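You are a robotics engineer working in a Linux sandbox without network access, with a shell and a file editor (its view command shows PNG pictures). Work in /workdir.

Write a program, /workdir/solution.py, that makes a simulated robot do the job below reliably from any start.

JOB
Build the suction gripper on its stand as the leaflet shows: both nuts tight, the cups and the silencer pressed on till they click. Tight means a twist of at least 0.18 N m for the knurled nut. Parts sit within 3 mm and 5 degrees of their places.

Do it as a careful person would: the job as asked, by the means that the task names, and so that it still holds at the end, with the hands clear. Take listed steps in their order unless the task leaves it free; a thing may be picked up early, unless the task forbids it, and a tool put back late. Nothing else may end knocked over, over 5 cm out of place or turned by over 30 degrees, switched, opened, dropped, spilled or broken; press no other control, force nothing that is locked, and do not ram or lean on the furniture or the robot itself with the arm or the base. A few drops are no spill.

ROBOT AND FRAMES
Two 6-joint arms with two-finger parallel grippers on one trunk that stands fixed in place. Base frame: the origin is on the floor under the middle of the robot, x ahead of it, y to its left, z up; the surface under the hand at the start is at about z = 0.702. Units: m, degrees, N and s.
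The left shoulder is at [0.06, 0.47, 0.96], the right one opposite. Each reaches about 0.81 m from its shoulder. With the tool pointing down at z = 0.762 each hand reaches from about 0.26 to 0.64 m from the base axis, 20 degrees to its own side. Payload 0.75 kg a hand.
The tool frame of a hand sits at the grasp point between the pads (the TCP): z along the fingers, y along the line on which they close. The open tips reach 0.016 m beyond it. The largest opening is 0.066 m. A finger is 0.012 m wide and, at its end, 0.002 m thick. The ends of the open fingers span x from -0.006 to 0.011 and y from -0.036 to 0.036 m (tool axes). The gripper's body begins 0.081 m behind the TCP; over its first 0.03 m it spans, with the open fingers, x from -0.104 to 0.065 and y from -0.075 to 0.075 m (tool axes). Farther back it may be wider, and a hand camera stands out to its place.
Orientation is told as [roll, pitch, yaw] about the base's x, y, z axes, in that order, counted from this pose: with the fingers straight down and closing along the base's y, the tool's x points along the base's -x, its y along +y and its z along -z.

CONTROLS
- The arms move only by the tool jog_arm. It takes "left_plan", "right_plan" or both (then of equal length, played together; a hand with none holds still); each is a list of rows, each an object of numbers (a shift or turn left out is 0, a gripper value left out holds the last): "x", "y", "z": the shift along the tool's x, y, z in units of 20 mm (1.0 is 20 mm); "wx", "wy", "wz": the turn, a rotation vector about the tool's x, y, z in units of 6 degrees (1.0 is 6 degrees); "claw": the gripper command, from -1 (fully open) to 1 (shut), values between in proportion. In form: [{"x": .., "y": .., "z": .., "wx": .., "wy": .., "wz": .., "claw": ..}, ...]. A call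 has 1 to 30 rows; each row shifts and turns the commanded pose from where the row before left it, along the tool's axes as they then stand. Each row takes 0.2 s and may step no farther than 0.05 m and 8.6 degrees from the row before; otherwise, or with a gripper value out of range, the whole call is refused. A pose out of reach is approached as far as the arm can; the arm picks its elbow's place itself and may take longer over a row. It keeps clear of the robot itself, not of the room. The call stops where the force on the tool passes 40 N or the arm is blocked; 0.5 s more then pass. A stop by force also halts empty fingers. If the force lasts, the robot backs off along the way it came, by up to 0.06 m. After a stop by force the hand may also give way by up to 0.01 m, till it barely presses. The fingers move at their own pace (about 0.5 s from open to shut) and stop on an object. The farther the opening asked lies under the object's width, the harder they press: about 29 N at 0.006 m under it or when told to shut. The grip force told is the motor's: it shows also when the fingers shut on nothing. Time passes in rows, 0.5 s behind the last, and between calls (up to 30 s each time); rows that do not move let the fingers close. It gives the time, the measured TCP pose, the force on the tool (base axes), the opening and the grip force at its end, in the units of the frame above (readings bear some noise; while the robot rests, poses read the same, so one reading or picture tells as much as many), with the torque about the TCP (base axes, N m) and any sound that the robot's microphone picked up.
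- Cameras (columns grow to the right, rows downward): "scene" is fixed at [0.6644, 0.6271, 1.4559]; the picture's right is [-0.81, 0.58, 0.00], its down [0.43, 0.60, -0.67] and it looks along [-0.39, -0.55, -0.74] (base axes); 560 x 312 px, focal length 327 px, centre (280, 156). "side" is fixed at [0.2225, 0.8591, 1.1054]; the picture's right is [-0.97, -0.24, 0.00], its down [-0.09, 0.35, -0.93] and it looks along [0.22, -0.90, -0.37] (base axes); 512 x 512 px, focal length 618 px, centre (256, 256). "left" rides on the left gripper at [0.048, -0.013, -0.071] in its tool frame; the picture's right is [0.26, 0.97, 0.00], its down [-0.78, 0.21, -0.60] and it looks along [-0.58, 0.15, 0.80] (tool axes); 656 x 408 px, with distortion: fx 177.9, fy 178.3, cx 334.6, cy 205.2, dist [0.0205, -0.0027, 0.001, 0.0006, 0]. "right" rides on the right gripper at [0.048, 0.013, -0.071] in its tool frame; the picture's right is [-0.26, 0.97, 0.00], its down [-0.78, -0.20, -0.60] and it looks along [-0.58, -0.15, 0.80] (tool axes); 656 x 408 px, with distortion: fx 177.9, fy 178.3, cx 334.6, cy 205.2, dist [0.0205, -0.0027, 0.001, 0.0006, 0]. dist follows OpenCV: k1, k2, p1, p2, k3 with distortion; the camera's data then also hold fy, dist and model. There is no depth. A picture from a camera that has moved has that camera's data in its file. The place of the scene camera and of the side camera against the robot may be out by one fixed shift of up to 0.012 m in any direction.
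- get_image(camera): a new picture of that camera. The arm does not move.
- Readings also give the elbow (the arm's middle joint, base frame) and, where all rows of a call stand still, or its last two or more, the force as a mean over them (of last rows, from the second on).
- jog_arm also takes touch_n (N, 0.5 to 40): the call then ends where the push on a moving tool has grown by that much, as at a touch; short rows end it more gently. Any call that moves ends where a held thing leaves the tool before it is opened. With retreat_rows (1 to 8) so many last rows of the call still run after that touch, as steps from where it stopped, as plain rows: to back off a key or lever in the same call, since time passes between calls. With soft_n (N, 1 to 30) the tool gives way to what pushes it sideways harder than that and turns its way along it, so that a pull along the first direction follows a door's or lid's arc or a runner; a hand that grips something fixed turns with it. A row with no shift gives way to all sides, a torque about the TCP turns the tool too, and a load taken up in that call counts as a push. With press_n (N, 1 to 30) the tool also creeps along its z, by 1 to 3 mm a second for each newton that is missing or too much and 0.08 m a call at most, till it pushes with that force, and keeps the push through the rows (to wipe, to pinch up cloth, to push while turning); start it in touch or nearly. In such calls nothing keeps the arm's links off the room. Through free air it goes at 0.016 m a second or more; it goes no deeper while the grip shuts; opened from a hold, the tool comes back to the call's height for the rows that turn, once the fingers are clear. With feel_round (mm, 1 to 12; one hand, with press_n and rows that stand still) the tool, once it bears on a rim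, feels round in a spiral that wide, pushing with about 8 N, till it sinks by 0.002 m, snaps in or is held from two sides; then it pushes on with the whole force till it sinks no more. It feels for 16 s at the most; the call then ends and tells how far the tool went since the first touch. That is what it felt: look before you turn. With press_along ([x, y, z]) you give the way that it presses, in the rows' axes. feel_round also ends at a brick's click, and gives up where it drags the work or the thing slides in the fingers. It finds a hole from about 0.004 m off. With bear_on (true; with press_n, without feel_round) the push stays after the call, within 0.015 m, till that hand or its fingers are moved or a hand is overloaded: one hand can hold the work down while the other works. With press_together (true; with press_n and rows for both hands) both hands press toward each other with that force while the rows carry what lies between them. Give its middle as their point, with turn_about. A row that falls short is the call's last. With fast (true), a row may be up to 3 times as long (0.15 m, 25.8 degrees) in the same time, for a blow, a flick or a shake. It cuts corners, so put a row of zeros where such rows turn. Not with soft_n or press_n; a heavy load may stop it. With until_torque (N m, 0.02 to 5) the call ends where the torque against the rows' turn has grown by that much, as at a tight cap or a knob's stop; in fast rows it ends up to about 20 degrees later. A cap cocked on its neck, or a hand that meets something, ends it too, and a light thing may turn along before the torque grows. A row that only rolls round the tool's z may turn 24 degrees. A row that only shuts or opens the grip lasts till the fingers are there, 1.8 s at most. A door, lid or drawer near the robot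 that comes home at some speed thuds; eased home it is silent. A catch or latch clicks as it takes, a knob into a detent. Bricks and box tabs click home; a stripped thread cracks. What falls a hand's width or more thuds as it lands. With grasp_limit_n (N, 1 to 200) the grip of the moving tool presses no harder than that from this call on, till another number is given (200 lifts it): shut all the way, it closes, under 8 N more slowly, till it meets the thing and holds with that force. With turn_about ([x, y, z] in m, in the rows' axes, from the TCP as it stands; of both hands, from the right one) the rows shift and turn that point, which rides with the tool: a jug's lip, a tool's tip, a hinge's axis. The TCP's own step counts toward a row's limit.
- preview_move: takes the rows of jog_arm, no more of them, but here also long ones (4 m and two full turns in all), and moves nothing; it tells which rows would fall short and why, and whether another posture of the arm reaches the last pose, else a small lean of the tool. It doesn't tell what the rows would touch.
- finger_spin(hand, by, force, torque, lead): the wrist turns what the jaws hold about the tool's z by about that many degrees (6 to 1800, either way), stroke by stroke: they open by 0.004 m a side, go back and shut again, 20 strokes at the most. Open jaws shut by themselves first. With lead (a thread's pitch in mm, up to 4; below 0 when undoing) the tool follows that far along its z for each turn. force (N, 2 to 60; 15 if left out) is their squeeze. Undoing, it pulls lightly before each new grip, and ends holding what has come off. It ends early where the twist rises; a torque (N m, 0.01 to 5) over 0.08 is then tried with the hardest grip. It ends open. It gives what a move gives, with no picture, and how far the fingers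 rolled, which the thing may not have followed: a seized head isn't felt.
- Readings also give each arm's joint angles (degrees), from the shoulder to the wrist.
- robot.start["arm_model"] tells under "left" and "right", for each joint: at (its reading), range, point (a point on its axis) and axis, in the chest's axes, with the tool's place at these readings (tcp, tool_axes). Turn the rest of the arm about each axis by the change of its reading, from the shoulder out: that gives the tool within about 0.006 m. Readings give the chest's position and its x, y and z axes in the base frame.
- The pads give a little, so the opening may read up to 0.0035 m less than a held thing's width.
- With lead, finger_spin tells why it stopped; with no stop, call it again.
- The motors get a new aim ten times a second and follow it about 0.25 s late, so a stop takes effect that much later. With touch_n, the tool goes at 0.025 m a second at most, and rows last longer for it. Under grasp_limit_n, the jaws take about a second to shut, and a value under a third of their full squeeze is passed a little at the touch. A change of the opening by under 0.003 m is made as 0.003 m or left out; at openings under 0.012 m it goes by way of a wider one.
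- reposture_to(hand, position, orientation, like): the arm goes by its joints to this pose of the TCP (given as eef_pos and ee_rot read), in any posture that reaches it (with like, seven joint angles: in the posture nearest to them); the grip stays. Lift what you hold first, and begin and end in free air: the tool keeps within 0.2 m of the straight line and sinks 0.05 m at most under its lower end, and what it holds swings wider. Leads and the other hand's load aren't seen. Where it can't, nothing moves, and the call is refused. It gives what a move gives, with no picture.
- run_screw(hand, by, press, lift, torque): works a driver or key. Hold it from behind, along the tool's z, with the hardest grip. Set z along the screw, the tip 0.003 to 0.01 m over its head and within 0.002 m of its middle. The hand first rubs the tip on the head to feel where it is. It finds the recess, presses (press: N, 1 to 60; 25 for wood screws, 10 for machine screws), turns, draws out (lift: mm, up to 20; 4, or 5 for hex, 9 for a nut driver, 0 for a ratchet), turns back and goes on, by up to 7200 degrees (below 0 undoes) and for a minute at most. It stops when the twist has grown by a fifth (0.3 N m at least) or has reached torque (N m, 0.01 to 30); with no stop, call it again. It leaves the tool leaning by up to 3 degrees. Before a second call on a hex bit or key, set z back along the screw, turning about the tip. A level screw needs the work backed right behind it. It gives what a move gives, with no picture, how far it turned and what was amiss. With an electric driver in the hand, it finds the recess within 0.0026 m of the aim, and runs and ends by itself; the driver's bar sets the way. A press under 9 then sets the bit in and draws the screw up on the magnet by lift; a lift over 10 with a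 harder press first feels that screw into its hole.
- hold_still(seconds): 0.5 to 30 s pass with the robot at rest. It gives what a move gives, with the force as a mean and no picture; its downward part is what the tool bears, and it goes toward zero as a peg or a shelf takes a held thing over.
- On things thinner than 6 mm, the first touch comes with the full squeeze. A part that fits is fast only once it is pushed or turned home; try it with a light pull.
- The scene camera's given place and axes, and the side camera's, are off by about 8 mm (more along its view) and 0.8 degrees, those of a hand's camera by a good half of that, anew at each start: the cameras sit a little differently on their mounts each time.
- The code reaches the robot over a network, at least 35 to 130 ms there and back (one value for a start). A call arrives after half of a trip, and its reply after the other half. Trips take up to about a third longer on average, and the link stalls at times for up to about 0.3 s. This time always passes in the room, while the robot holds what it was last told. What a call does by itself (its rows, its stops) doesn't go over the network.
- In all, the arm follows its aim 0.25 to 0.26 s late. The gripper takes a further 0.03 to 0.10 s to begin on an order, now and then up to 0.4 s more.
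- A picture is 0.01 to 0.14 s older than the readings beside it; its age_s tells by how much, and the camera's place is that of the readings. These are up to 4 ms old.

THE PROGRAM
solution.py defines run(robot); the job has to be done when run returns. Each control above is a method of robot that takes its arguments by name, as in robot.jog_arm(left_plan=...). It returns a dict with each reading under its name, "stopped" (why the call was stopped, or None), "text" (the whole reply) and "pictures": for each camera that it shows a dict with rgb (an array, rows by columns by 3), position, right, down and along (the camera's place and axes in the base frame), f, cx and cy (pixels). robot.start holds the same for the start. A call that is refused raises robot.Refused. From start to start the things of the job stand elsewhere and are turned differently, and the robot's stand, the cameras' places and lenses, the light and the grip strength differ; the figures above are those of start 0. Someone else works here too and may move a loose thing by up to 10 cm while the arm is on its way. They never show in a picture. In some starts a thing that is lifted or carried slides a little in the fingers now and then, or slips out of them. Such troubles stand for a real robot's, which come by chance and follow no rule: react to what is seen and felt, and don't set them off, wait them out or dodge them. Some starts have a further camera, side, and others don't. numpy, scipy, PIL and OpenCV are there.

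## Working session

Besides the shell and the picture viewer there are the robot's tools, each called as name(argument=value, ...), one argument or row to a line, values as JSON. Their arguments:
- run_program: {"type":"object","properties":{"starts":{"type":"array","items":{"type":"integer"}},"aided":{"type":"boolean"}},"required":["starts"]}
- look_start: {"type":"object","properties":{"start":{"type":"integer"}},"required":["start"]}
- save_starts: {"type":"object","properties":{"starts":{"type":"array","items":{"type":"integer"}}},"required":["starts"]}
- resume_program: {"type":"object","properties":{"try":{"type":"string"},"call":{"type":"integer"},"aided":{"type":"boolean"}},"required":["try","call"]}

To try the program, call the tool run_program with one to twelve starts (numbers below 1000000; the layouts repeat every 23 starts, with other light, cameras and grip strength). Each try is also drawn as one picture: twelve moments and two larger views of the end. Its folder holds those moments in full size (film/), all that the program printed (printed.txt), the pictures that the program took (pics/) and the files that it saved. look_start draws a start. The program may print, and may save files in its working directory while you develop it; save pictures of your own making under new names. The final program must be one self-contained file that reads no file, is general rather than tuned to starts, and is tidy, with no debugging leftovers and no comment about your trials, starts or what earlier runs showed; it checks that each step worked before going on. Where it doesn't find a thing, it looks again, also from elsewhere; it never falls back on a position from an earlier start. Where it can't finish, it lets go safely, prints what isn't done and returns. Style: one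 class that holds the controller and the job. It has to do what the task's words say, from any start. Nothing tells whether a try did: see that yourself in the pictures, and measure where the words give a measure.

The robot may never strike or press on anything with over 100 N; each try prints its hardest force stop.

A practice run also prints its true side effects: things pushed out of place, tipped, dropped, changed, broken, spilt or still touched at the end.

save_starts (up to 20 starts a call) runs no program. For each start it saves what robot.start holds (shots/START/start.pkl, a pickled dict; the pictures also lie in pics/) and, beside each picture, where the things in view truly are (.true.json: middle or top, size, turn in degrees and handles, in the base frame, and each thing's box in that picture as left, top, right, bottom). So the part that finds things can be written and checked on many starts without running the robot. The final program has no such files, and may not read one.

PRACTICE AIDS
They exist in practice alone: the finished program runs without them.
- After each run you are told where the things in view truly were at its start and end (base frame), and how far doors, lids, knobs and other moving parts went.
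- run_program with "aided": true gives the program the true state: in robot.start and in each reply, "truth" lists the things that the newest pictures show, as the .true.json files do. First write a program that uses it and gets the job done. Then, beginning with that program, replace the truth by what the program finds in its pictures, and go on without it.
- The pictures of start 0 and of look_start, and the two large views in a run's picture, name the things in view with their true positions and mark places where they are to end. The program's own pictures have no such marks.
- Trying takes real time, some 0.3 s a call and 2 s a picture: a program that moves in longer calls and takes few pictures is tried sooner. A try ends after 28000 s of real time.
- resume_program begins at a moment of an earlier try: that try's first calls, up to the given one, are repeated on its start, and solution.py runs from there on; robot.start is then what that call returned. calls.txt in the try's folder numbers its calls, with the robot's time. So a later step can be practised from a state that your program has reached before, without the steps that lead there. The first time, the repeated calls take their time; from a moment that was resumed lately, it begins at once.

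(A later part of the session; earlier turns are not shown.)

View /workdir/v/a.png

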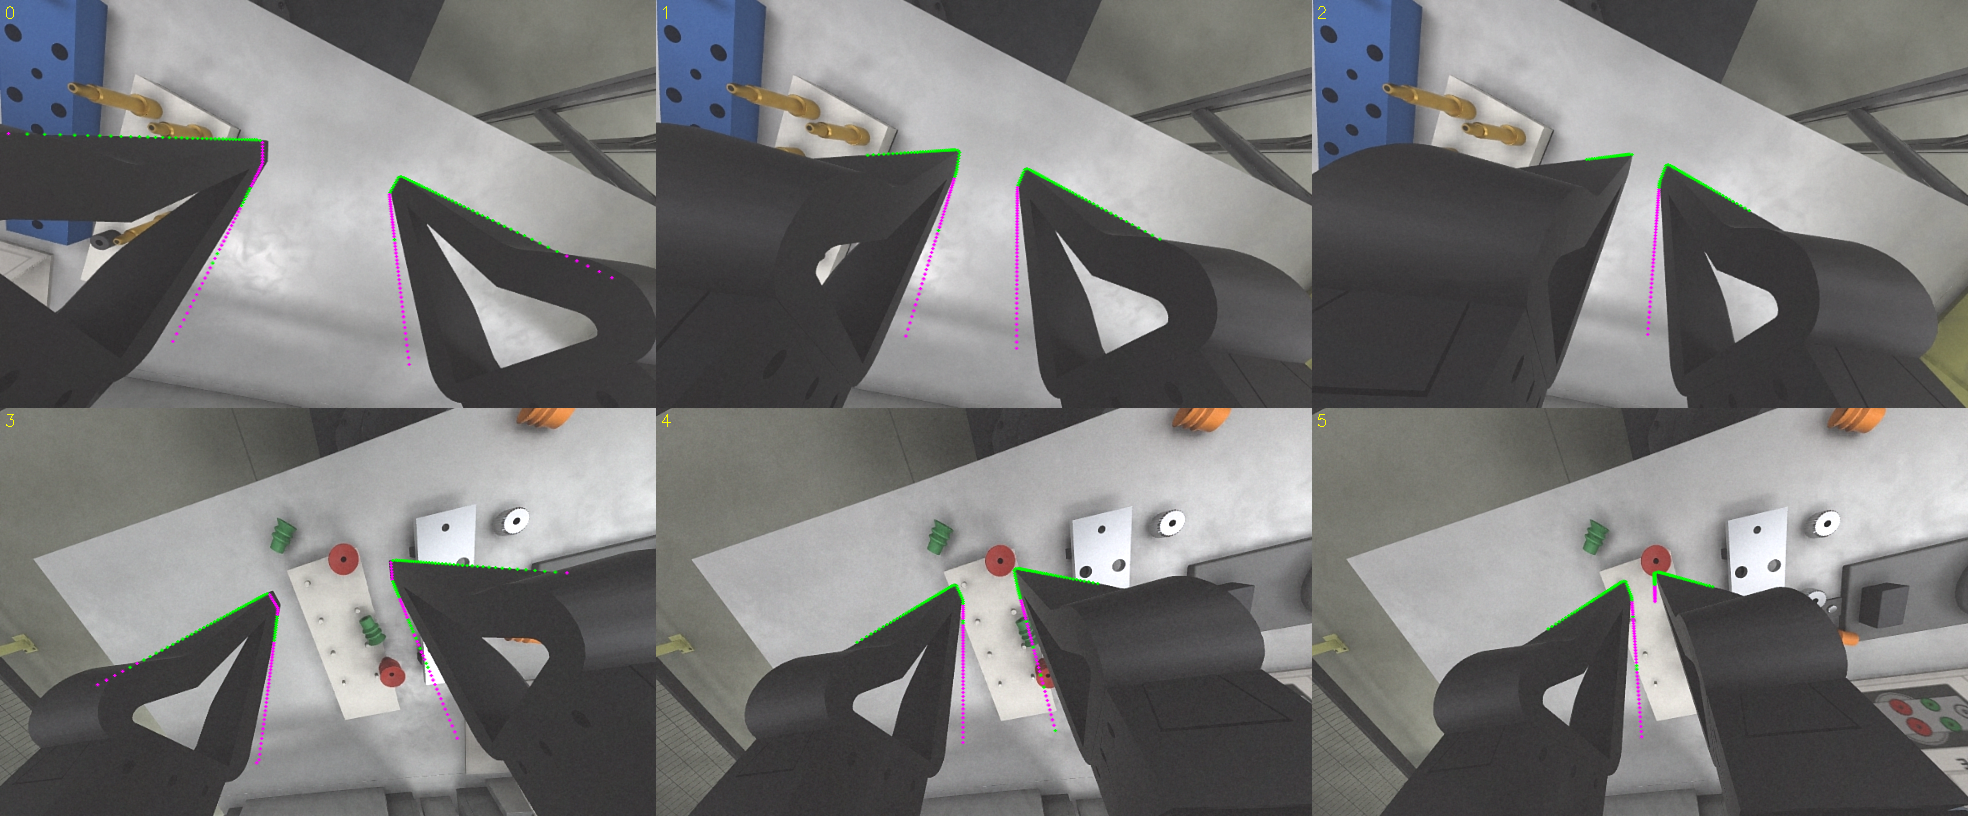

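```bash
cd /workdir && ls -la . src v runs && cat src/a_geom.py src/b_shapes.py
```

```text
.:
total 72
drwxr-xr-x  8 agent agent 4096 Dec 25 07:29 .
drwxr-xr-x 22 root  root  4096 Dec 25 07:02 ..
-rw-r--r--  1 agent agent 4082 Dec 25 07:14 base.py
-rw-r--r--  1 agent agent 2931 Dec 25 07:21 dev.py
-rw-r--r--  1 agent agent 1643 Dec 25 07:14 e1.py
-rw-r--r--  1 agent agent 1559 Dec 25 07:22 e2.py
drwxr-xr-x  2 agent agent 4096 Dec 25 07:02 pics
drwxr-xr-x  8 agent agent 4096 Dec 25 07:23 runs
drwxr-xr-x 25 agent agent 4096 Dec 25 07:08 shots
-rw-r--r--  1 agent agent 5641 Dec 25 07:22 solution.py
drwxr-xr-x  2 agent agent 4096 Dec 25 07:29 src
drwxr-xr-x  3 agent agent 4096 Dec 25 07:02 start0
-rw-r--r--  1 agent agent  505 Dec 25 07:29 t1.py
-rw-r--r--  1 agent agent  498 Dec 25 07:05 up.py
drwxr-xr-x  2 agent agent 4096 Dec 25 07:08 v
-rw-r--r--  1 agent agent 1304 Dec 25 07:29 vdev.py

runs:
total 32
drwxr-xr-x 8 agent agent 4096 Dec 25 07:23 .
drwxr-xr-x 8 agent agent 4096 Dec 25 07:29 ..
drwxr-xr-x 4 agent agent 4096 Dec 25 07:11 003_start0
drwxr-xr-x 4 agent agent 4096 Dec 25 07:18 004_start0
drwxr-xr-x 4 agent agent 4096 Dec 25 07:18 004_start19
drwxr-xr-x 4 agent agent 4096 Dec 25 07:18 004_start4
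drwxr-xr-x 4 agent agent 4096 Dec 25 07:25 005_start0
drwxr-xr-x 4 agent agent 4096 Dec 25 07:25 005_start8

src:
total 36
drwxr-xr-x 2 agent agent 4096 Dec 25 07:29 .
drwxr-xr-x 8 agent agent 4096 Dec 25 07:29 ..
-rw-r--r-- 1 agent agent 2565 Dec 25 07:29 a_geom.py
-rw-r--r-- 1 agent agent 6964 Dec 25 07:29 b_shapes.py
-rw-r--r-- 1 agent agent 2798 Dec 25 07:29 c_models.py
-rw-r--r-- 1 agent agent 9366 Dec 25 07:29 d_vision.py

v:
total 18832
drwxr-xr-x 2 agent agent    4096 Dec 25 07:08 .
drwxr-xr-x 8 agent agent    4096 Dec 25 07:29 ..
-rw-r--r-- 1 agent agent 2215812 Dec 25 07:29 a.png
-rw-r--r-- 1 agent agent 1224440 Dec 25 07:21 b.png
-rw-r--r-- 1 agent agent 1386785 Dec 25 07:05 c.png
-rw-r--r-- 1 agent agent 3572814 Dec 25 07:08 m0.png
-rw-r--r-- 1 agent agent 3630643 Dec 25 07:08 m1.png
-rw-r--r-- 1 agent agent 3490035 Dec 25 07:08 m2.png
-rw-r--r-- 1 agent agent 3740795 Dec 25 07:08 m3.png
"""Build the suction gripper on its stand, as the leaflet shows."""
from types import SimpleNamespace as Record

import cv2
import numpy as np

cv2.setNumThreads(1)
MM = 0.001
DEG = np.pi / 180
TABLE = 0.702
UP = np.array([0.0, 0.0, 1.0])


# ---------------------------------------------------------------- rigid motions

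def unit(v):
    return v / np.maximum(np.linalg.norm(v, axis=-1, keepdims=True), 1e-12)


def norm(v):
    return np.linalg.norm(v, axis=-1)


def wrap(angle):
    return (angle + np.pi) % (2 * np.pi) - np.pi


def spin(axis, angle):
    """Rotation(s) about coordinate axis 0, 1 or 2."""
    angle = np.asarray(angle, float)
    i, j = (axis + 1) % 3, (axis + 2) % 3
    R = np.zeros(angle.shape + (3, 3))
    R[..., axis, axis] = 1
    R[..., i, i] = R[..., j, j] = np.cos(angle)
    R[..., j, i] = np.sin(angle)
    R[..., i, j] = -R[..., j, i]
    return R


def rotation(vector):
    return cv2.Rodrigues(np.array(vector, float))[0]


def rotvec(R):
    w = np.array([R[2, 1] - R[1, 2], R[0, 2] - R[2, 0], R[1, 0] - R[0, 1]]) / 2
    if np.trace(R) > 2.99:
        return w * (1 + w @ w / 6)
    return cv2.Rodrigues(np.array(R))[0].ravel()


def frame(R=None, p=(0, 0, 0)):
    R, p = np.eye(3) if R is None else R, np.asarray(p, float)
    T = np.zeros(np.broadcast_shapes(R.shape[:-2], p.shape[:-1]) + (4, 4))
    T[..., :3, :3], T[..., :3, 3], T[..., 3, 3] = R, p, 1
    return T


def inverse(T):
    R = np.swapaxes(T[..., :3, :3], -1, -2)
    return frame(R, -(R @ T[..., :3, 3:])[..., 0])


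def apply(T, points):
    return np.asarray(points, float) @ np.swapaxes(T[..., :3, :3], -1, -2) + (
        T[..., None, :3, 3] if T.ndim > 2 else T[:3, 3])


def shifted(T, offset):
    return frame(T[..., :3, :3], T[..., :3, 3] + offset)


def twist(step, centre):
    """The motion that shifts by step[:3] and turns by step[3:] about a point."""
    R = rotation(step[3:])
    return frame(R, centre + step[:3] - R @ centre)


def difference(A, B):
    """The shift and turn, in outer axes, that lead from pose B to pose A."""
    return np.r_[A[:3, 3] - B[:3, 3], rotvec(A[:3, :3] @ B[:3, :3].T)]


def align(a, b):
    """The least rotation that takes direction a to direction b."""
    axis = np.cross(a, b)
    if norm(axis) < 1e-9:
        axis = np.cross(a, [0.6, 0.8, 0.0]) * 1e-9
    return rotation(unit(axis) * np.arctan2(norm(np.cross(a, b)), a @ b))


def spread(shift, turn):
    """A pose covariance from deviations in mm and degrees."""
    return np.diag(np.r_[np.ones(3) * shift * MM, np.ones(3) * turn * DEG] ** 2)


# ---------------------------------------------------------------- shapes (mm)

# How an outline shows: the weights of red, green and blue, whether the inside is higher (1),
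# lower (-1) or either (0), and the least step that counts, with white at 1.
PAINTS = {
    'blue': ((-1, 0, 1), 1, 0.035), 'brass': ((1, 0, -1), 1, 0.035), 'green': ((-1, 1, 0), 1, 0.025),
    'red': ((1, -1, 0), 1, 0.035), 'dark': ((0.3, 0.4, 0.3), -1, 0.03), 'hole': ((0.3, 0.4, 0.3), -1, 0.025),
    'metal': ((0.3, 0.4, 0.3), 0, 0.02), 'crease': ((0.3, 0.4, 0.3), 0, 0.015), 'none': ((0, 0, 0), 0, 1.0)}
PAINT = {name: i for i, name in enumerate(PAINTS)}
CHANNEL, POLARITY, CONTRAST = (np.array(column, np.float32) for column in zip(*PAINTS.values()))


def block(corners, paint, creases=False, step=5.0):
    """A six-faced solid; corner 4i + 2j + k is the low (0) or high (1) one along x, y and z."""
    V = np.array(corners, float) * MM
    planes, rims = {}, []
    for bit in (4, 2, 1):
        for high in (0, bit):
            a, b, c, d = V[[i for i in range(8) if i & bit == high]]
            middle = (a + b + c + d) / 4
            n = unit(np.cross(d - a, c - b))
            n = n * np.sign(n @ (middle - V.mean(0)))
            planes[bit, high] = np.r_[n, n @ middle]
    for bit in (4, 2, 1):
        for i in (i for i in range(8) if not i & bit):
            edge = V[i | bit] - V[i]
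            count = max(1, int(norm(edge) / (step * MM)))
            sides = [planes[other, i & other][:3] for other in (4, 2, 1) if other != bit]
            rims += [np.r_[V[i] + edge * (k + 0.5) / count, unit(edge), *sides, PAINT[paint], creases]
                     for k in range(count)]
    return Record(planes=np.array(list(planes.values())), corners=V, rims=rims, paint=PAINT[paint])


def box(x, y, z, paint, creases=False, step=5.0):
    return block([(a, b, c) for a in x for b in y for c in z], paint, creases, step)


def lathe(profile, paint, x=0.0, y=0.0, creases=(), step=1.2):
    """A solid of revolution about z from (height, radius) pairs; creases lists rims that show."""
    P = np.array([(profile[0][0], 0), *profile, (profile[-1][0], 0)], float) * MM
    along = unit(np.diff(P, axis=0))
    centre, rims, flanks = np.array([x, y, 0.0]) * MM, [], []
    for i in range(1, len(P) - 1):
        (dz0, dr0), (dz1, dr1), (z, r) = along[i - 1], along[i], P[i]
        if dr0 * dz1 - dz0 * dr1 > 0.1:
            count = int(np.clip(2 * np.pi * r / (step * MM), 12, 48))
            for angle in np.arange(count) * 2 * np.pi / count:
                out = np.array([np.cos(angle), np.sin(angle), 0])
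                rims.append(np.r_[centre + out * r + UP * z, np.cross(UP, out), out * dz0 - UP * dr0,
                                  out * dz1 - UP * dr1, PAINT[paint], i - 1 in creases])
        if dz1 > 0.1:
            count = int(round(norm(P[i + 1] - P[i]) / (step * MM)))
            flanks += [np.r_[P[i] + (P[i + 1] - P[i]) * (k + 0.5) / count, dz1, dr1, centre[:2], PAINT[paint]]
                       for k in range(count)]
    cones = [np.r_[a[0], b[0], a[1], b[1], centre[:2], PAINT[paint]]
             for a, b in zip(P, P[1:]) if b[0] > a[0]]
    return Record(cones=cones, rims=rims, flanks=flanks)


def hole(x, y, z, diameter, facing=1):
    """A dark opening in a face that looks up (1) or down (-1)."""
    count = int(np.clip(diameter * 1.6, 10, 20))
    turn = np.arange(count) * 2 * np.pi / count
    outs = np.stack([np.cos(turn), np.sin(turn), 0 * turn], 1)
    return Record(holes=[np.r_[(np.array([x, y, z]) + out * diameter / 2) * MM, np.cross(UP, out), out, UP * facing]
                         for out in outs])


def shape(*pieces):
    """Joins pieces into the arrays that outlines, sight lines and clearances are worked out from."""
    def gather(name, width):
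        return np.array([row for piece in pieces for row in getattr(piece, name, [])]).reshape(-1, width)
    blocks = [piece for piece in pieces if hasattr(piece, 'planes')]
    s = Record(rims=gather('rims', 14), flanks=gather('flanks', 7), holes=gather('holes', 12),
               cones=gather('cones', 7), blocks=blocks)
    s.centre = (s.rims[:, :3].min(0) + s.rims[:, :3].max(0)) / 2
    s.radius = norm(s.rims[:, :3] - s.centre).max() + 2 * MM
    return s


def outline(s, eye):
    """The edge samples of a shape that face an eye: places, tangents, outward ways and paints."""
    r = s.rims
    sight = unit(eye - r[:, :3])
    first, second = (sight * r[:, 6:9]).sum(1), (sight * r[:, 9:12]).sum(1)
    edge = ((first > 0) != (second > 0)) & (np.minimum(first, second) < -0.02)
    crease = (np.minimum(first, second) > 0.15) & (r[:, 13] > 0)
    back = np.where((first < second)[:, None], r[:, 6:9], r[:, 9:12])
    out = np.cross(r[:, 3:6], sight)
    out *= np.sign((out * (back + r[:, 6:9] + r[:, 9:12])).sum(1))[:, None]
    parts = [np.c_[r[:, :6], out, np.where(crease, PAINT['crease'], r[:, 12])][edge | crease]]
    h = s.holes
    parts.append(np.c_[h[:, :9], np.full(len(h), PAINT['hole'])][(unit(eye - h[:, :3]) * h[:, 9:]).sum(1) > 0.25])
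    if len(s.flanks):
        z, radius, dz, dr, x, y, paint = s.flanks.T
        cosine = (dz * radius + dr * (eye[2] - z)) / (dz * np.maximum(np.hypot(eye[0] - x, eye[1] - y), 1e-6))
        for side in (1, -1):
            angle = np.arctan2(eye[1] - y, eye[0] - x) + side * np.arccos(np.clip(cosine, -1, 1))
            c, n = np.cos(angle), np.sin(angle)
            parts.append(np.c_[x + radius * c, y + radius * n, z, dr * c, dr * n, dz,
                               dz * c, dz * n, -dr, paint][np.abs(cosine) < 0.97])
    return np.vstack(parts)


def crossings(s, eye, ways, reach):
    """For each solid of a shape: its paint, and whether each sight line meets it within its reach."""
    paints, hits = [], []
    for b in s.blocks:
        slope = ways @ b.planes[:, :3].T
        t = (b.planes[:, 3] - b.planes[:, :3] @ eye) / np.where(np.abs(slope) < 1e-9, 1e-9, slope)
        enter = np.where(slope < 0, t, 0).max(1)
        paints.append([b.paint])
        hits.append((enter < np.minimum(np.where(slope < 0, 9.0, t).min(1), reach))[:, None])
    if len(s.cones):
        z0, z1, r0, r1, x, y, paint = s.cones.T
        dx, dy, dz = ways.T[:, :, None]
        dz = np.where(np.abs(dz) < 1e-9, 1e-9, dz)
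        ta, tb = (z0 - eye[2]) / dz, (z1 - eye[2]) / dz
        near, far = np.maximum(np.minimum(ta, tb), 0), np.minimum(np.maximum(ta, tb), reach[:, None])
        k = (r1 - r0) / (z1 - z0)
        ex, ey, er = eye[0] - x, eye[1] - y, r0 + k * (eye[2] - z0)
        a, b, c = dx * dx + dy * dy - (k * dz) ** 2, ex * dx + ey * dy - er * k * dz, ex * ex + ey * ey - er * er
        middle = np.clip(-b / np.where(np.abs(a) < 1e-12, 1e-12, a), near, far)
        least = np.minimum.reduce([(a * t + 2 * b) * t + c for t in (near, far, middle)])
        paints.append(paint)
        hits.append((near < far) & (least < 0))
    return np.concatenate(paints), np.hstack(hits)
```

```bash
cd /workdir && cat src/c_models.py src/d_vision.py vdev.py dev.py t1.py
```

```text
STEM_SEATS = [(x, y) for x in (-50, 0, 50) for y in (17, -17)]
STUDS = (-90, 90)
PORT = 128.5

PROFILES = {
    'stem': [(0, 5), (1, 6), (18, 6), (18, 9), (32, 9), (32, 6), (63, 6), (63, 4), (72, 4), (74, 2.8)],
    'spacer': [(0, 9), (14, 9)],
    'nut': [(0, 12), (10, 12)],
    'orange': [(0, 7.5), (14, 7.5), (15, 9), (18, 7), (21, 9), (25, 7), (32, 10.5)],
    'green': [(0, 7.5), (13, 7.5), (15, 11), (18, 8), (21, 11), (25, 8), (32, 12)],
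    'red': [(0, 7.5), (13, 7.5), (15, 13), (18, 9), (21, 13), (25, 9), (32, 15)],
    'silencer': [(0, 5), (14, 5), (14, 9), (20, 9), (46, 9)],
}


def make_shapes():
    P = PROFILES
    return {
        'stem': shape(lathe(P['stem'], 'brass', step=1.8), hole(0, 0, 74, 3.5)),
        'spacer': shape(lathe(P['spacer'], 'dark'), hole(0, 0, 14, 6.6), hole(0, 0, 0, 6.6, -1)),
        'nut': shape(lathe(P['nut'], 'metal', creases=(0, 1)), hole(0, 0, 10, 6), hole(0, 0, 0, 6, -1)),
        'orange': shape(lathe(P['orange'], 'brass'), hole(0, 0, 0, 8, -1)),
        'green': shape(lathe(P['green'], 'green'), hole(0, 0, 0, 8, -1)),
        'red': shape(lathe(P['red'], 'red'), hole(0, 0, 0, 8, -1)),
        'silencer': shape(lathe(P['silencer'][:4], 'dark'), lathe(P['silencer'][3:], 'brass')),
        'manifold': shape(box((-105, 145), (-28, 28), (0, 24), 'blue', True),
                          *[lathe([(24, 3), (53.5, 3)], 'none', x) for x in STUDS],
                          *[hole(x, y, 24, 12.5) for x, y in STEM_SEATS],
                          hole(25, 0, 24, 10.5), hole(-25, 0, 24, 8.5), hole(PORT, 0, 24, 10.5)),
        'keeper': shape(box((-105, 105), (-28, 28), (0, 8), 'metal', True),
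                        *[hole(x, y, 8, 13) for x, y in STEM_SEATS], *[hole(x, 0, 8, 7) for x in STUDS]),
        'stand': shape(box((-110, 150), (-50, 50), (0, 10), 'dark', True),
                       box((-98, -74), (-25, 25), (10, 30), 'metal', True, 3), box((114, 138), (-25, 25), (10, 30), 'metal', True, 3),
                       lathe([(10, 49), (20, 49), (20, 45), (30, 45)], 'metal', creases=(3,), step=4),
                       lathe([(30, 5), (46, 5)], 'metal', 25, creases=(1,)), lathe([(30, 4), (46, 4)], 'metal', -25, creases=(1,))),
    }


SHAPES = make_shapes()
FINGER = dict(xa=7.5, xb=-3.5, zt=16, t0=2, xc=26, xd=-22, xe=26, xf=-22, t1=22, g=0)


def finger(side, f=FINGER):
    """One finger, in tool axes, with its pad on the plane y = 0."""
    corners = [(f['xd'], f['g'], -50), (f['xb'], 0, f['zt']), (f['xf'], f['t1'], -50), (f['xb'], f['t0'], f['zt']),
               (f['xc'], f['g'], -50), (f['xa'], 0, f['zt']), (f['xe'], f['t1'], -50), (f['xa'], f['t0'], f['zt'])]
    return shape(block(np.array(corners) * [1, side, 1], 'dark', step=1.5),
                 box((-27, 33), (0, 28 * side), (-85, -50), 'none'))


# ---------------------------------------------------------------- pictures

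def make_view(picture, pose):
    """A white-balanced picture with its lens and its camera's pose."""
    rgb = picture['rgb'].astype(np.float32)
    sample = rgb[::4, ::4].reshape(-1, 3)
    grey = sample[np.ptp(sample, axis=1) < 0.25 * sample.max(1)]
    level = grey.sum(1)
    white = np.median(grey[level >= np.percentile(level, 75)], axis=0)
    lens = np.array([[picture['f'], 0, picture['cx']], [0, picture.get('fy', picture['f']), picture['cy']], [0, 0, 1]])
    return Record(rgb=rgb / (white / white.mean() * max(white.mean(), 110)), lens=lens, T=pose,
                  bend=np.array(picture.get('dist', np.zeros(5)), float), blinds=[])


def camera_pose(picture):
    U, _, V = np.linalg.svd(np.array([picture['right'], picture['down'], picture['along']]).T)
    return frame(U @ V, picture['position'])


def project(view, points):
    """Pixels of points; those behind or far beside the camera land outside the picture."""
    c = (points - view.T[:3, 3]) @ view.T[:3, :3]
    xy = c[..., :2] / np.maximum(c[..., 2:], 1e-4)
    x, y = np.moveaxis(xy * np.minimum(1, 2.6 / np.maximum(norm(xy), 1e-9))[..., None], -1, 0)
    k1, k2, p1, p2 = view.bend[:4]
    r = x * x + y * y
    gain = 1 + r * (k1 + r * k2)
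    u = x * gain + 2 * p1 * x * y + p2 * (r + 2 * x * x)
    v = y * gain + 2 * p2 * x * y + p1 * (r + 2 * y * y)
    return np.stack([view.lens[0, 0] * u + view.lens[0, 2], view.lens[1, 1] * v + view.lens[1, 2]], -1)


def sight_lines(view, pixels):
    flat = cv2.undistortPoints(np.array(pixels, float).reshape(-1, 1, 2), view.lens, view.bend).reshape(-1, 2)
    return unit(np.c_[flat, np.ones(len(flat))] @ view.T[:3, :3].T)


def on_level(view, pixels, height):
    """Where the sight lines of pixels meet a level plane."""
    ways = sight_lines(view, pixels)
    return view.T[:3, 3] + ways * ((height - view.T[2, 3]) / np.minimum(ways[:, 2:], -1e-3))


def in_picture(view, pixels, margin=3):
    height, width = view.rgb.shape[:2]
    return ((pixels > margin) & (pixels < (width - 1 - margin, height - 1 - margin))).all(-1)


def sample(image, pixels):
    pixels = pixels.astype(np.float32)
    return cv2.remap(image, pixels[..., 0], pixels[..., 1], cv2.INTER_CUBIC, borderMode=cv2.BORDER_REPLICATE)


def hidden(view, points, bodies, paints=None):
    """Which points lie behind a body, or in line with a solid of their own paint."""
    eye = view.T[:3, 3]
    ways, reach = unit(points - eye), norm(points - eye)
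    result = np.zeros(len(points), bool)
    for s, T in bodies:
        centre = apply(T, s.centre) - eye
        near = np.flatnonzero(~result & (centre @ centre - (ways @ centre) ** 2 < s.radius ** 2))
        if len(near):
            local = (eye - T[:3, 3]) @ T[:3, :3], ways[near] @ T[:3, :3]
            result[near] = crossings(s, *local, reach[near] - 1.5 * MM)[1].any(1)
            if paints is not None:
                solid, hits = crossings(s, *local, reach[near] + 1)
                result[near] |= (hits & (solid == paints[near, None])).any(1)
    return result


def visible_edges(view, bodies, others):
    """The edge samples of (shape, pose) bodies that a picture should show."""
    eye = view.T[:3, 3]
    rows = []
    for owner, (s, T) in enumerate(bodies):
        e = outline(s, (eye - T[:3, 3]) @ T[:3, :3])
        R = T[:3, :3].T
        rows.append(np.c_[apply(T, e[:, :3]), e[:, 3:6] @ R, e[:, 6:9] @ R, e[:, 9], np.full(len(e), owner)])
    e = np.vstack(rows)
    e = e[in_picture(view, project(view, e[:, :3])) & (e[:, 9] != PAINT['none'])]
    points, pixels, paints = e[:, :3], project(view, e[:, :3]), e[:, 9].astype(int)
    along = unit(project(view, points + 1e-4 * e[:, 3:6]) - pixels)
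    normals = along[:, ::-1] * [1, -1]
    slopes = np.stack([((project(view, points + 1e-5 * axis) - pixels) * normals).sum(1) / 1e-5
                       for axis in np.eye(3)], 1)
    sign = np.sign((slopes * e[:, 6:9]).sum(1))[:, None]
    normals, slopes = normals * sign, slopes * sign
    aside = slopes / np.maximum((slopes ** 2).sum(1), 1.0)[:, None]
    inner = np.isin(paints, (PAINT['hole'], PAINT['crease']))
    foreign = others + [(s, view.T @ T) for s, T in view.blinds]
    drop = (hidden(view, points + np.where(inner, 0, 1.0)[:, None] * aside, bodies, np.where(inner, -1, paints))
            | hidden(view, points + 2.5 * aside, foreign, np.where(paints <= PAINT['red'], paints, -1))
            | hidden(view, points - 2.5 * aside, foreign))
    keep = ~drop & (norm(slopes) > 1)
    return Record(points=points[keep], pixels=pixels[keep], normals=normals[keep], slopes=slopes[keep],
                  paints=paints[keep], owners=e[keep, 10].astype(int))


def edge_steps(view, edges, span):
    """How sharply the picture steps, as each edge should, at half pixels across it."""
    offsets = np.arange(-2 * span - 2, 2 * span + 3) / 2
    across = edges.pixels[:, None] + offsets[:, None] * edges.normals[:, None]
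    along = edges.normals[:, None, ::-1] * [0.8, -0.8]
    colours = sum(sample(view.rgb, across + k * along) for k in (-1, 0, 1)) / 3
    values = np.einsum('nkc,nc->nk', colours, CHANNEL[edges.paints])
    steps = (values[:, :-4] + values[:, 1:-3] - values[:, 3:-1] - values[:, 4:]) / 2
    polarity = POLARITY[edges.paints][:, None]
    return np.where(polarity == 0, np.abs(steps), steps * polarity) / CONTRAST[edges.paints][:, None]


def edge_peaks(steps):
    """The offset of every step's peak, and its strength (zero where there is none)."""
    left, middle, right = steps[:, :-2], steps[:, 1:-1], steps[:, 2:]
    peak = (middle >= left) & (middle > right) & (middle > 1)
    fine = 0.5 * (left - right) / np.minimum(left - 2 * middle + right, -1e-6)
    places = (np.arange(middle.shape[1]) - (middle.shape[1] - 1) / 2 + np.where(peak, fine, 0)) / 2
    return places, np.where(peak, middle, 0)


def coarse_step(view, edges, slopes, cov, rng):
    """Searches the whole prior for the motion that lays most edge samples on steps."""
    every = max(1, len(slopes) // 200)
    edges = Record(**{name: value[::every] for name, value in vars(edges).items()})
    slopes = slopes[::every]
    root = np.linalg.cholesky(cov)
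    gain = slopes @ root
    sigma = np.percentile(norm(gain), 80)
    span = int(np.clip(3 * sigma + 2, 4, 45))
    strength = edge_peaks(edge_steps(view, edges, span))[1]
    marks = (np.minimum(strength, 3) / 3).astype(np.float32)
    rows, middle = np.arange(len(marks))[:, None] * marks.shape[1], (marks.shape[1] - 1) / 2
    trials, width = rng.normal(size=(6, 900)) * 1.2, max(sigma / 3, 0.8)
    trials[:, 0] = 0
    while True:
        bell = np.exp(-0.5 * (np.arange(-int(5 * width), int(5 * width) + 1) / (2 * width)) ** 2)
        near = np.minimum(cv2.filter2D(marks, -1, bell[None], borderType=cv2.BORDER_CONSTANT), 1).ravel()
        at = np.clip(np.rint(2 * gain @ trials + middle), 0, 2 * middle).astype(int)
        score = near[rows + at].mean(0) - 0.002 * (trials ** 2).sum(0)
        best = trials[:, np.argsort(-score)[:25]]
        if width < 0.55:
            return root @ best[:, 0]
        scatter = np.linalg.cholesky(np.linalg.inv(np.eye(6) + gain.T @ gain / (len(gain) * 0.25 * width ** 2)))
        trials = np.c_[best, np.repeat(best, 16, axis=1) + scatter @ rng.normal(size=(6, 400))]
        width *= 0.7


def fit(view, bodies, others, centre, cov, coarse=True):
    """Moves bodies together, within a prior about a centre, until their edges lie on the picture's.

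    Gives the motion, its covariance, the share of edge samples matched, and their number."""
    total, prior, rng = np.zeros(6), np.linalg.inv(cov), np.random.default_rng(0)
    result = Record(motion=np.eye(4), step=total, cov=cov, share=0.0, count=0, info=np.zeros((6, 6)), edges=None)
    for stage in range(4):
        motion = twist(total, centre)
        edges = visible_edges(view, [(s, motion @ T) for s, T in bodies], others)
        if len(edges.points) < 8:
            return result
        slopes = np.c_[edges.slopes, np.cross(edges.points - centre - total[:3], edges.slopes)]
        if stage == 0 and coarse:
            total = coarse_step(view, edges, slopes, cov, rng)
            continue
        places, strength = edge_peaks(edge_steps(view, edges, 5))
        step, rows = np.zeros(6), np.arange(len(slopes))
        for width in (2.5, 1.7, 1.2, 0.9, 0.8) if stage < 2 else (1.2, 0.9, 0.8):
            misses = places - (slopes @ step)[:, None]
            pick = np.argmax(np.sqrt(strength) * np.exp(-0.5 * (misses / (1.5 * width)) ** 2), axis=1)
            miss, sure = misses[rows, pick], np.minimum(strength[rows, pick], 3) / 3
            weights = sure * np.maximum(1 - (miss / (2 * width)) ** 2, 0) ** 2 / 0.5 ** 2
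            info = slopes.T @ (slopes * weights[:, None])
            step = step + np.linalg.solve(info + prior, slopes.T @ (weights * miss) - prior @ (total + step))
        total = np.r_[total[:3] + step[:3], rotvec(rotation(step[3:]) @ rotation(total[3:]))]
        if np.abs(slopes @ step).max() < 0.6:
            break
    edges.found, edges.miss = (sure > 0) & (np.abs(miss) < 1), miss
    return Record(motion=twist(total, centre), step=total, cov=np.linalg.inv(info + prior), info=info,
                  share=edges.found.mean(), count=int(edges.found.sum()), edges=edges)
import os,sys,time,pickle,glob,json
os.environ.setdefault('OMP_NUM_THREADS','1'); os.environ.setdefault('OPENBLAS_NUM_THREADS','1')
for f in sorted(glob.glob('/workdir/src/[a-e]_*.py')): exec(compile(open(f).read(),f,'exec'))
from dev import sheet,log,gam,truth,loadpic
np.set_printoptions(suppress=True,linewidth=220,precision=2)
def rpose(r,h):
    a=np.array(r[h+'_ee_rot'])*DEG; return frame(spin(2,a[2])@spin(1,a[1])@spin(0,a[0])@np.diag([-1.,1,-1]),r[h+'_eef_pos'])
def draw(view,bodies,others=[],s=3,crop=True,edges=None,pad=12):
    e=edges or visible_edges(view,bodies,others)
    im=np.clip(view.rgb*190,0,255).astype(np.uint8)
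    lo,hi=np.zeros(2,int),np.array(im.shape[1::-1])
    if crop and len(e.pixels): lo=np.maximum(e.pixels.min(0)-pad,0).astype(int); hi=np.minimum(e.pixels.max(0)+pad,hi).astype(int)
    if s>20: s=s/max(hi-lo)
    im=cv2.resize(im[lo[1]:hi[1],lo[0]:hi[0]],None,fx=s,fy=s,interpolation=cv2.INTER_CUBIC)
    for i,u in enumerate(e.pixels):
        ok=e.found[i] if hasattr(e,'found') else True
        cv2.circle(im,tuple(np.rint(((u-lo+.5)*s-.5)*8).astype(int)),8,(0,255,0) if ok else (255,0,255),-1,cv2.LINE_AA,3)
    return im
def blinds(mount,w,f=None):
    return [(finger(s) if f is None else finger(s,f),inverse(mount)@frame(None,(0,s*w/2,0))) for s in(1,-1)]
import json, pickle, glob, numpy as np, cv2
from scipy.spatial.transform import Rotation as Rot
def loadpic(path):
    d=json.load(open(path.replace('.png','.json')))
    d={k:(np.array(v) if isinstance(v,list) else v) for k,v in d.items()}
    d['rgb']=cv2.imread(path)[:,:,::-1].copy(); return d
def proj(p,X):
    R=np.array([p['right'],p['down'],p['along']]); c=(np.asarray(X)-p['position'])@R.T
    z=np.where(c[...,2]>1e-3,c[...,2],np.nan); x=c[...,0]/z; y=c[...,1]/z
    if 'dist' in p:
        k1,k2,p1,p2,k3=p['dist']; r=x*x+y*y; r=np.where(r<6,r,np.nan); g=1+k1*r+k2*r*r
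        x,y=x*g+2*p1*x*y+p2*(r+2*x*x), y*g+p1*(r+2*y*y)+2*p2*x*y
    return np.stack([p['f']*x+p['cx'],p.get('fy',p['f'])*y+p['cy']],-1)
def ortho(p,z,x0,x1,y0,y1,res):
    xs=np.arange(x1,x0,-res); ys=np.arange(y1,y0,-res)
    X,Y=np.meshgrid(xs,ys,indexing='ij')
    uv=np.nan_to_num(proj(p,np.stack([X,Y,0*X+z],-1)),nan=-10).astype(np.float32)
    return cv2.remap(p['rgb'],uv[...,0],uv[...,1],cv2.INTER_CUBIC)
def gam(im,g=0.7): return (255*(im/255.)**g).astype(np.uint8)
def truth(s):
    return json.load(open(f'shots/{s%23}/pics/000_scene.true.json'))['things']
def sheet(ims,cols,path='v/a.png',s=1.0,labels=None,g=0.7):
    out=[]
    for i,im in enumerate(ims):
        im=cv2.resize(gam(im,g)[:,:,::-1],None,fx=s,fy=s,interpolation=cv2.INTER_CUBIC if s>1 else cv2.INTER_AREA).copy()
        cv2.putText(im,str(labels[i] if labels else i),(4,18),0,0.55,(0,255,255),1); out.append(im)
    H=max(o.shape[0] for o in out); W=max(o.shape[1] for o in out)
    out=[cv2.copyMakeBorder(o,0,H-o.shape[0],0,W-o.shape[1],0) for o in out]
    while len(out)%cols: out.append(out[0]*0)
    cv2.imwrite(path,np.vstack([np.hstack(out[i:i+cols]) for i in range(0,len(out),cols)]))
def log(run): return pickle.load(open(f'runs/{run}/log.pkl','rb'))
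def K(p): return np.array([[p['f'],0,p['cx']],[0,p.get('fy',p['f']),p['cy']],[0,0,1.]])
def setpose(p,rv,tv):
    R=cv2.Rodrigues(rv)[0]; q=dict(p); q['position']=(-R.T@tv).ravel(); q['right'],q['down'],q['along']=R; return q
def grid(im,x0,x1,y0,y1,res,step=0.01):
    im=im.copy()
    for x in np.arange(np.ceil(x0/step),np.floor(x1/step)+1):
        for y in np.arange(np.ceil(y0/step),np.floor(y1/step)+1):
            c=(int(round((y1-y*step)/res)),int(round((x1-x*step)/res)))
            big=(x%5==0 and y%5==0)
            cv2.circle(im,c,2 if big else 1,(255,0,0) if big else (255,255,0),-1)
    return im
def pnp(p,X,uv):
    R=np.array([p['right'],p['down'],p['along']]); rv=cv2.Rodrigues(R)[0]; tv=(-R@p['position']).reshape(3,1)
    ok,rv,tv=cv2.solvePnP(np.array(X,float),np.array(uv,float),K(p),p.get('dist',np.zeros(5)),rv,tv,True); return setpose(p,rv,tv)
def back(q,uv,z):
    n=cv2.undistortPoints(np.array(uv,float).reshape(-1,1,2),K(q),q.get('dist',np.zeros(5))).reshape(-1,2)
    d=n[:,:1]*q['right']+n[:,1:]*q['down']+q['along']; return q['position']+d*((z-q['position'][2])/d[:,2:])
from vdev import *
out=[]
L=[l for l in log('005_start0') if l['kind']=='pic' and l['tag']=='claw']
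for i in (0,2,3,6,8,9):
    l=L[i]; h=l['h']; M=inverse(rpose(l['r'],h))@camera_pose(l['pic']); v=make_view(l['pic'],M); w=l['r'][h+'_grip_width']
    B=[(finger(s),frame(None,(0,s*w/2,0))) for s in(1,-1)]
    t=time.time(); r=fit(v,B,[],M[:3,3],spread(3,0.5)); print(r.step[:3]*1000,r.step[3:]/DEG,r.share,r.count,time.time()-t)
    out.append(draw(v,None,s=1,crop=False,edges=r.edges))
sheet(out,3,g=1)
```

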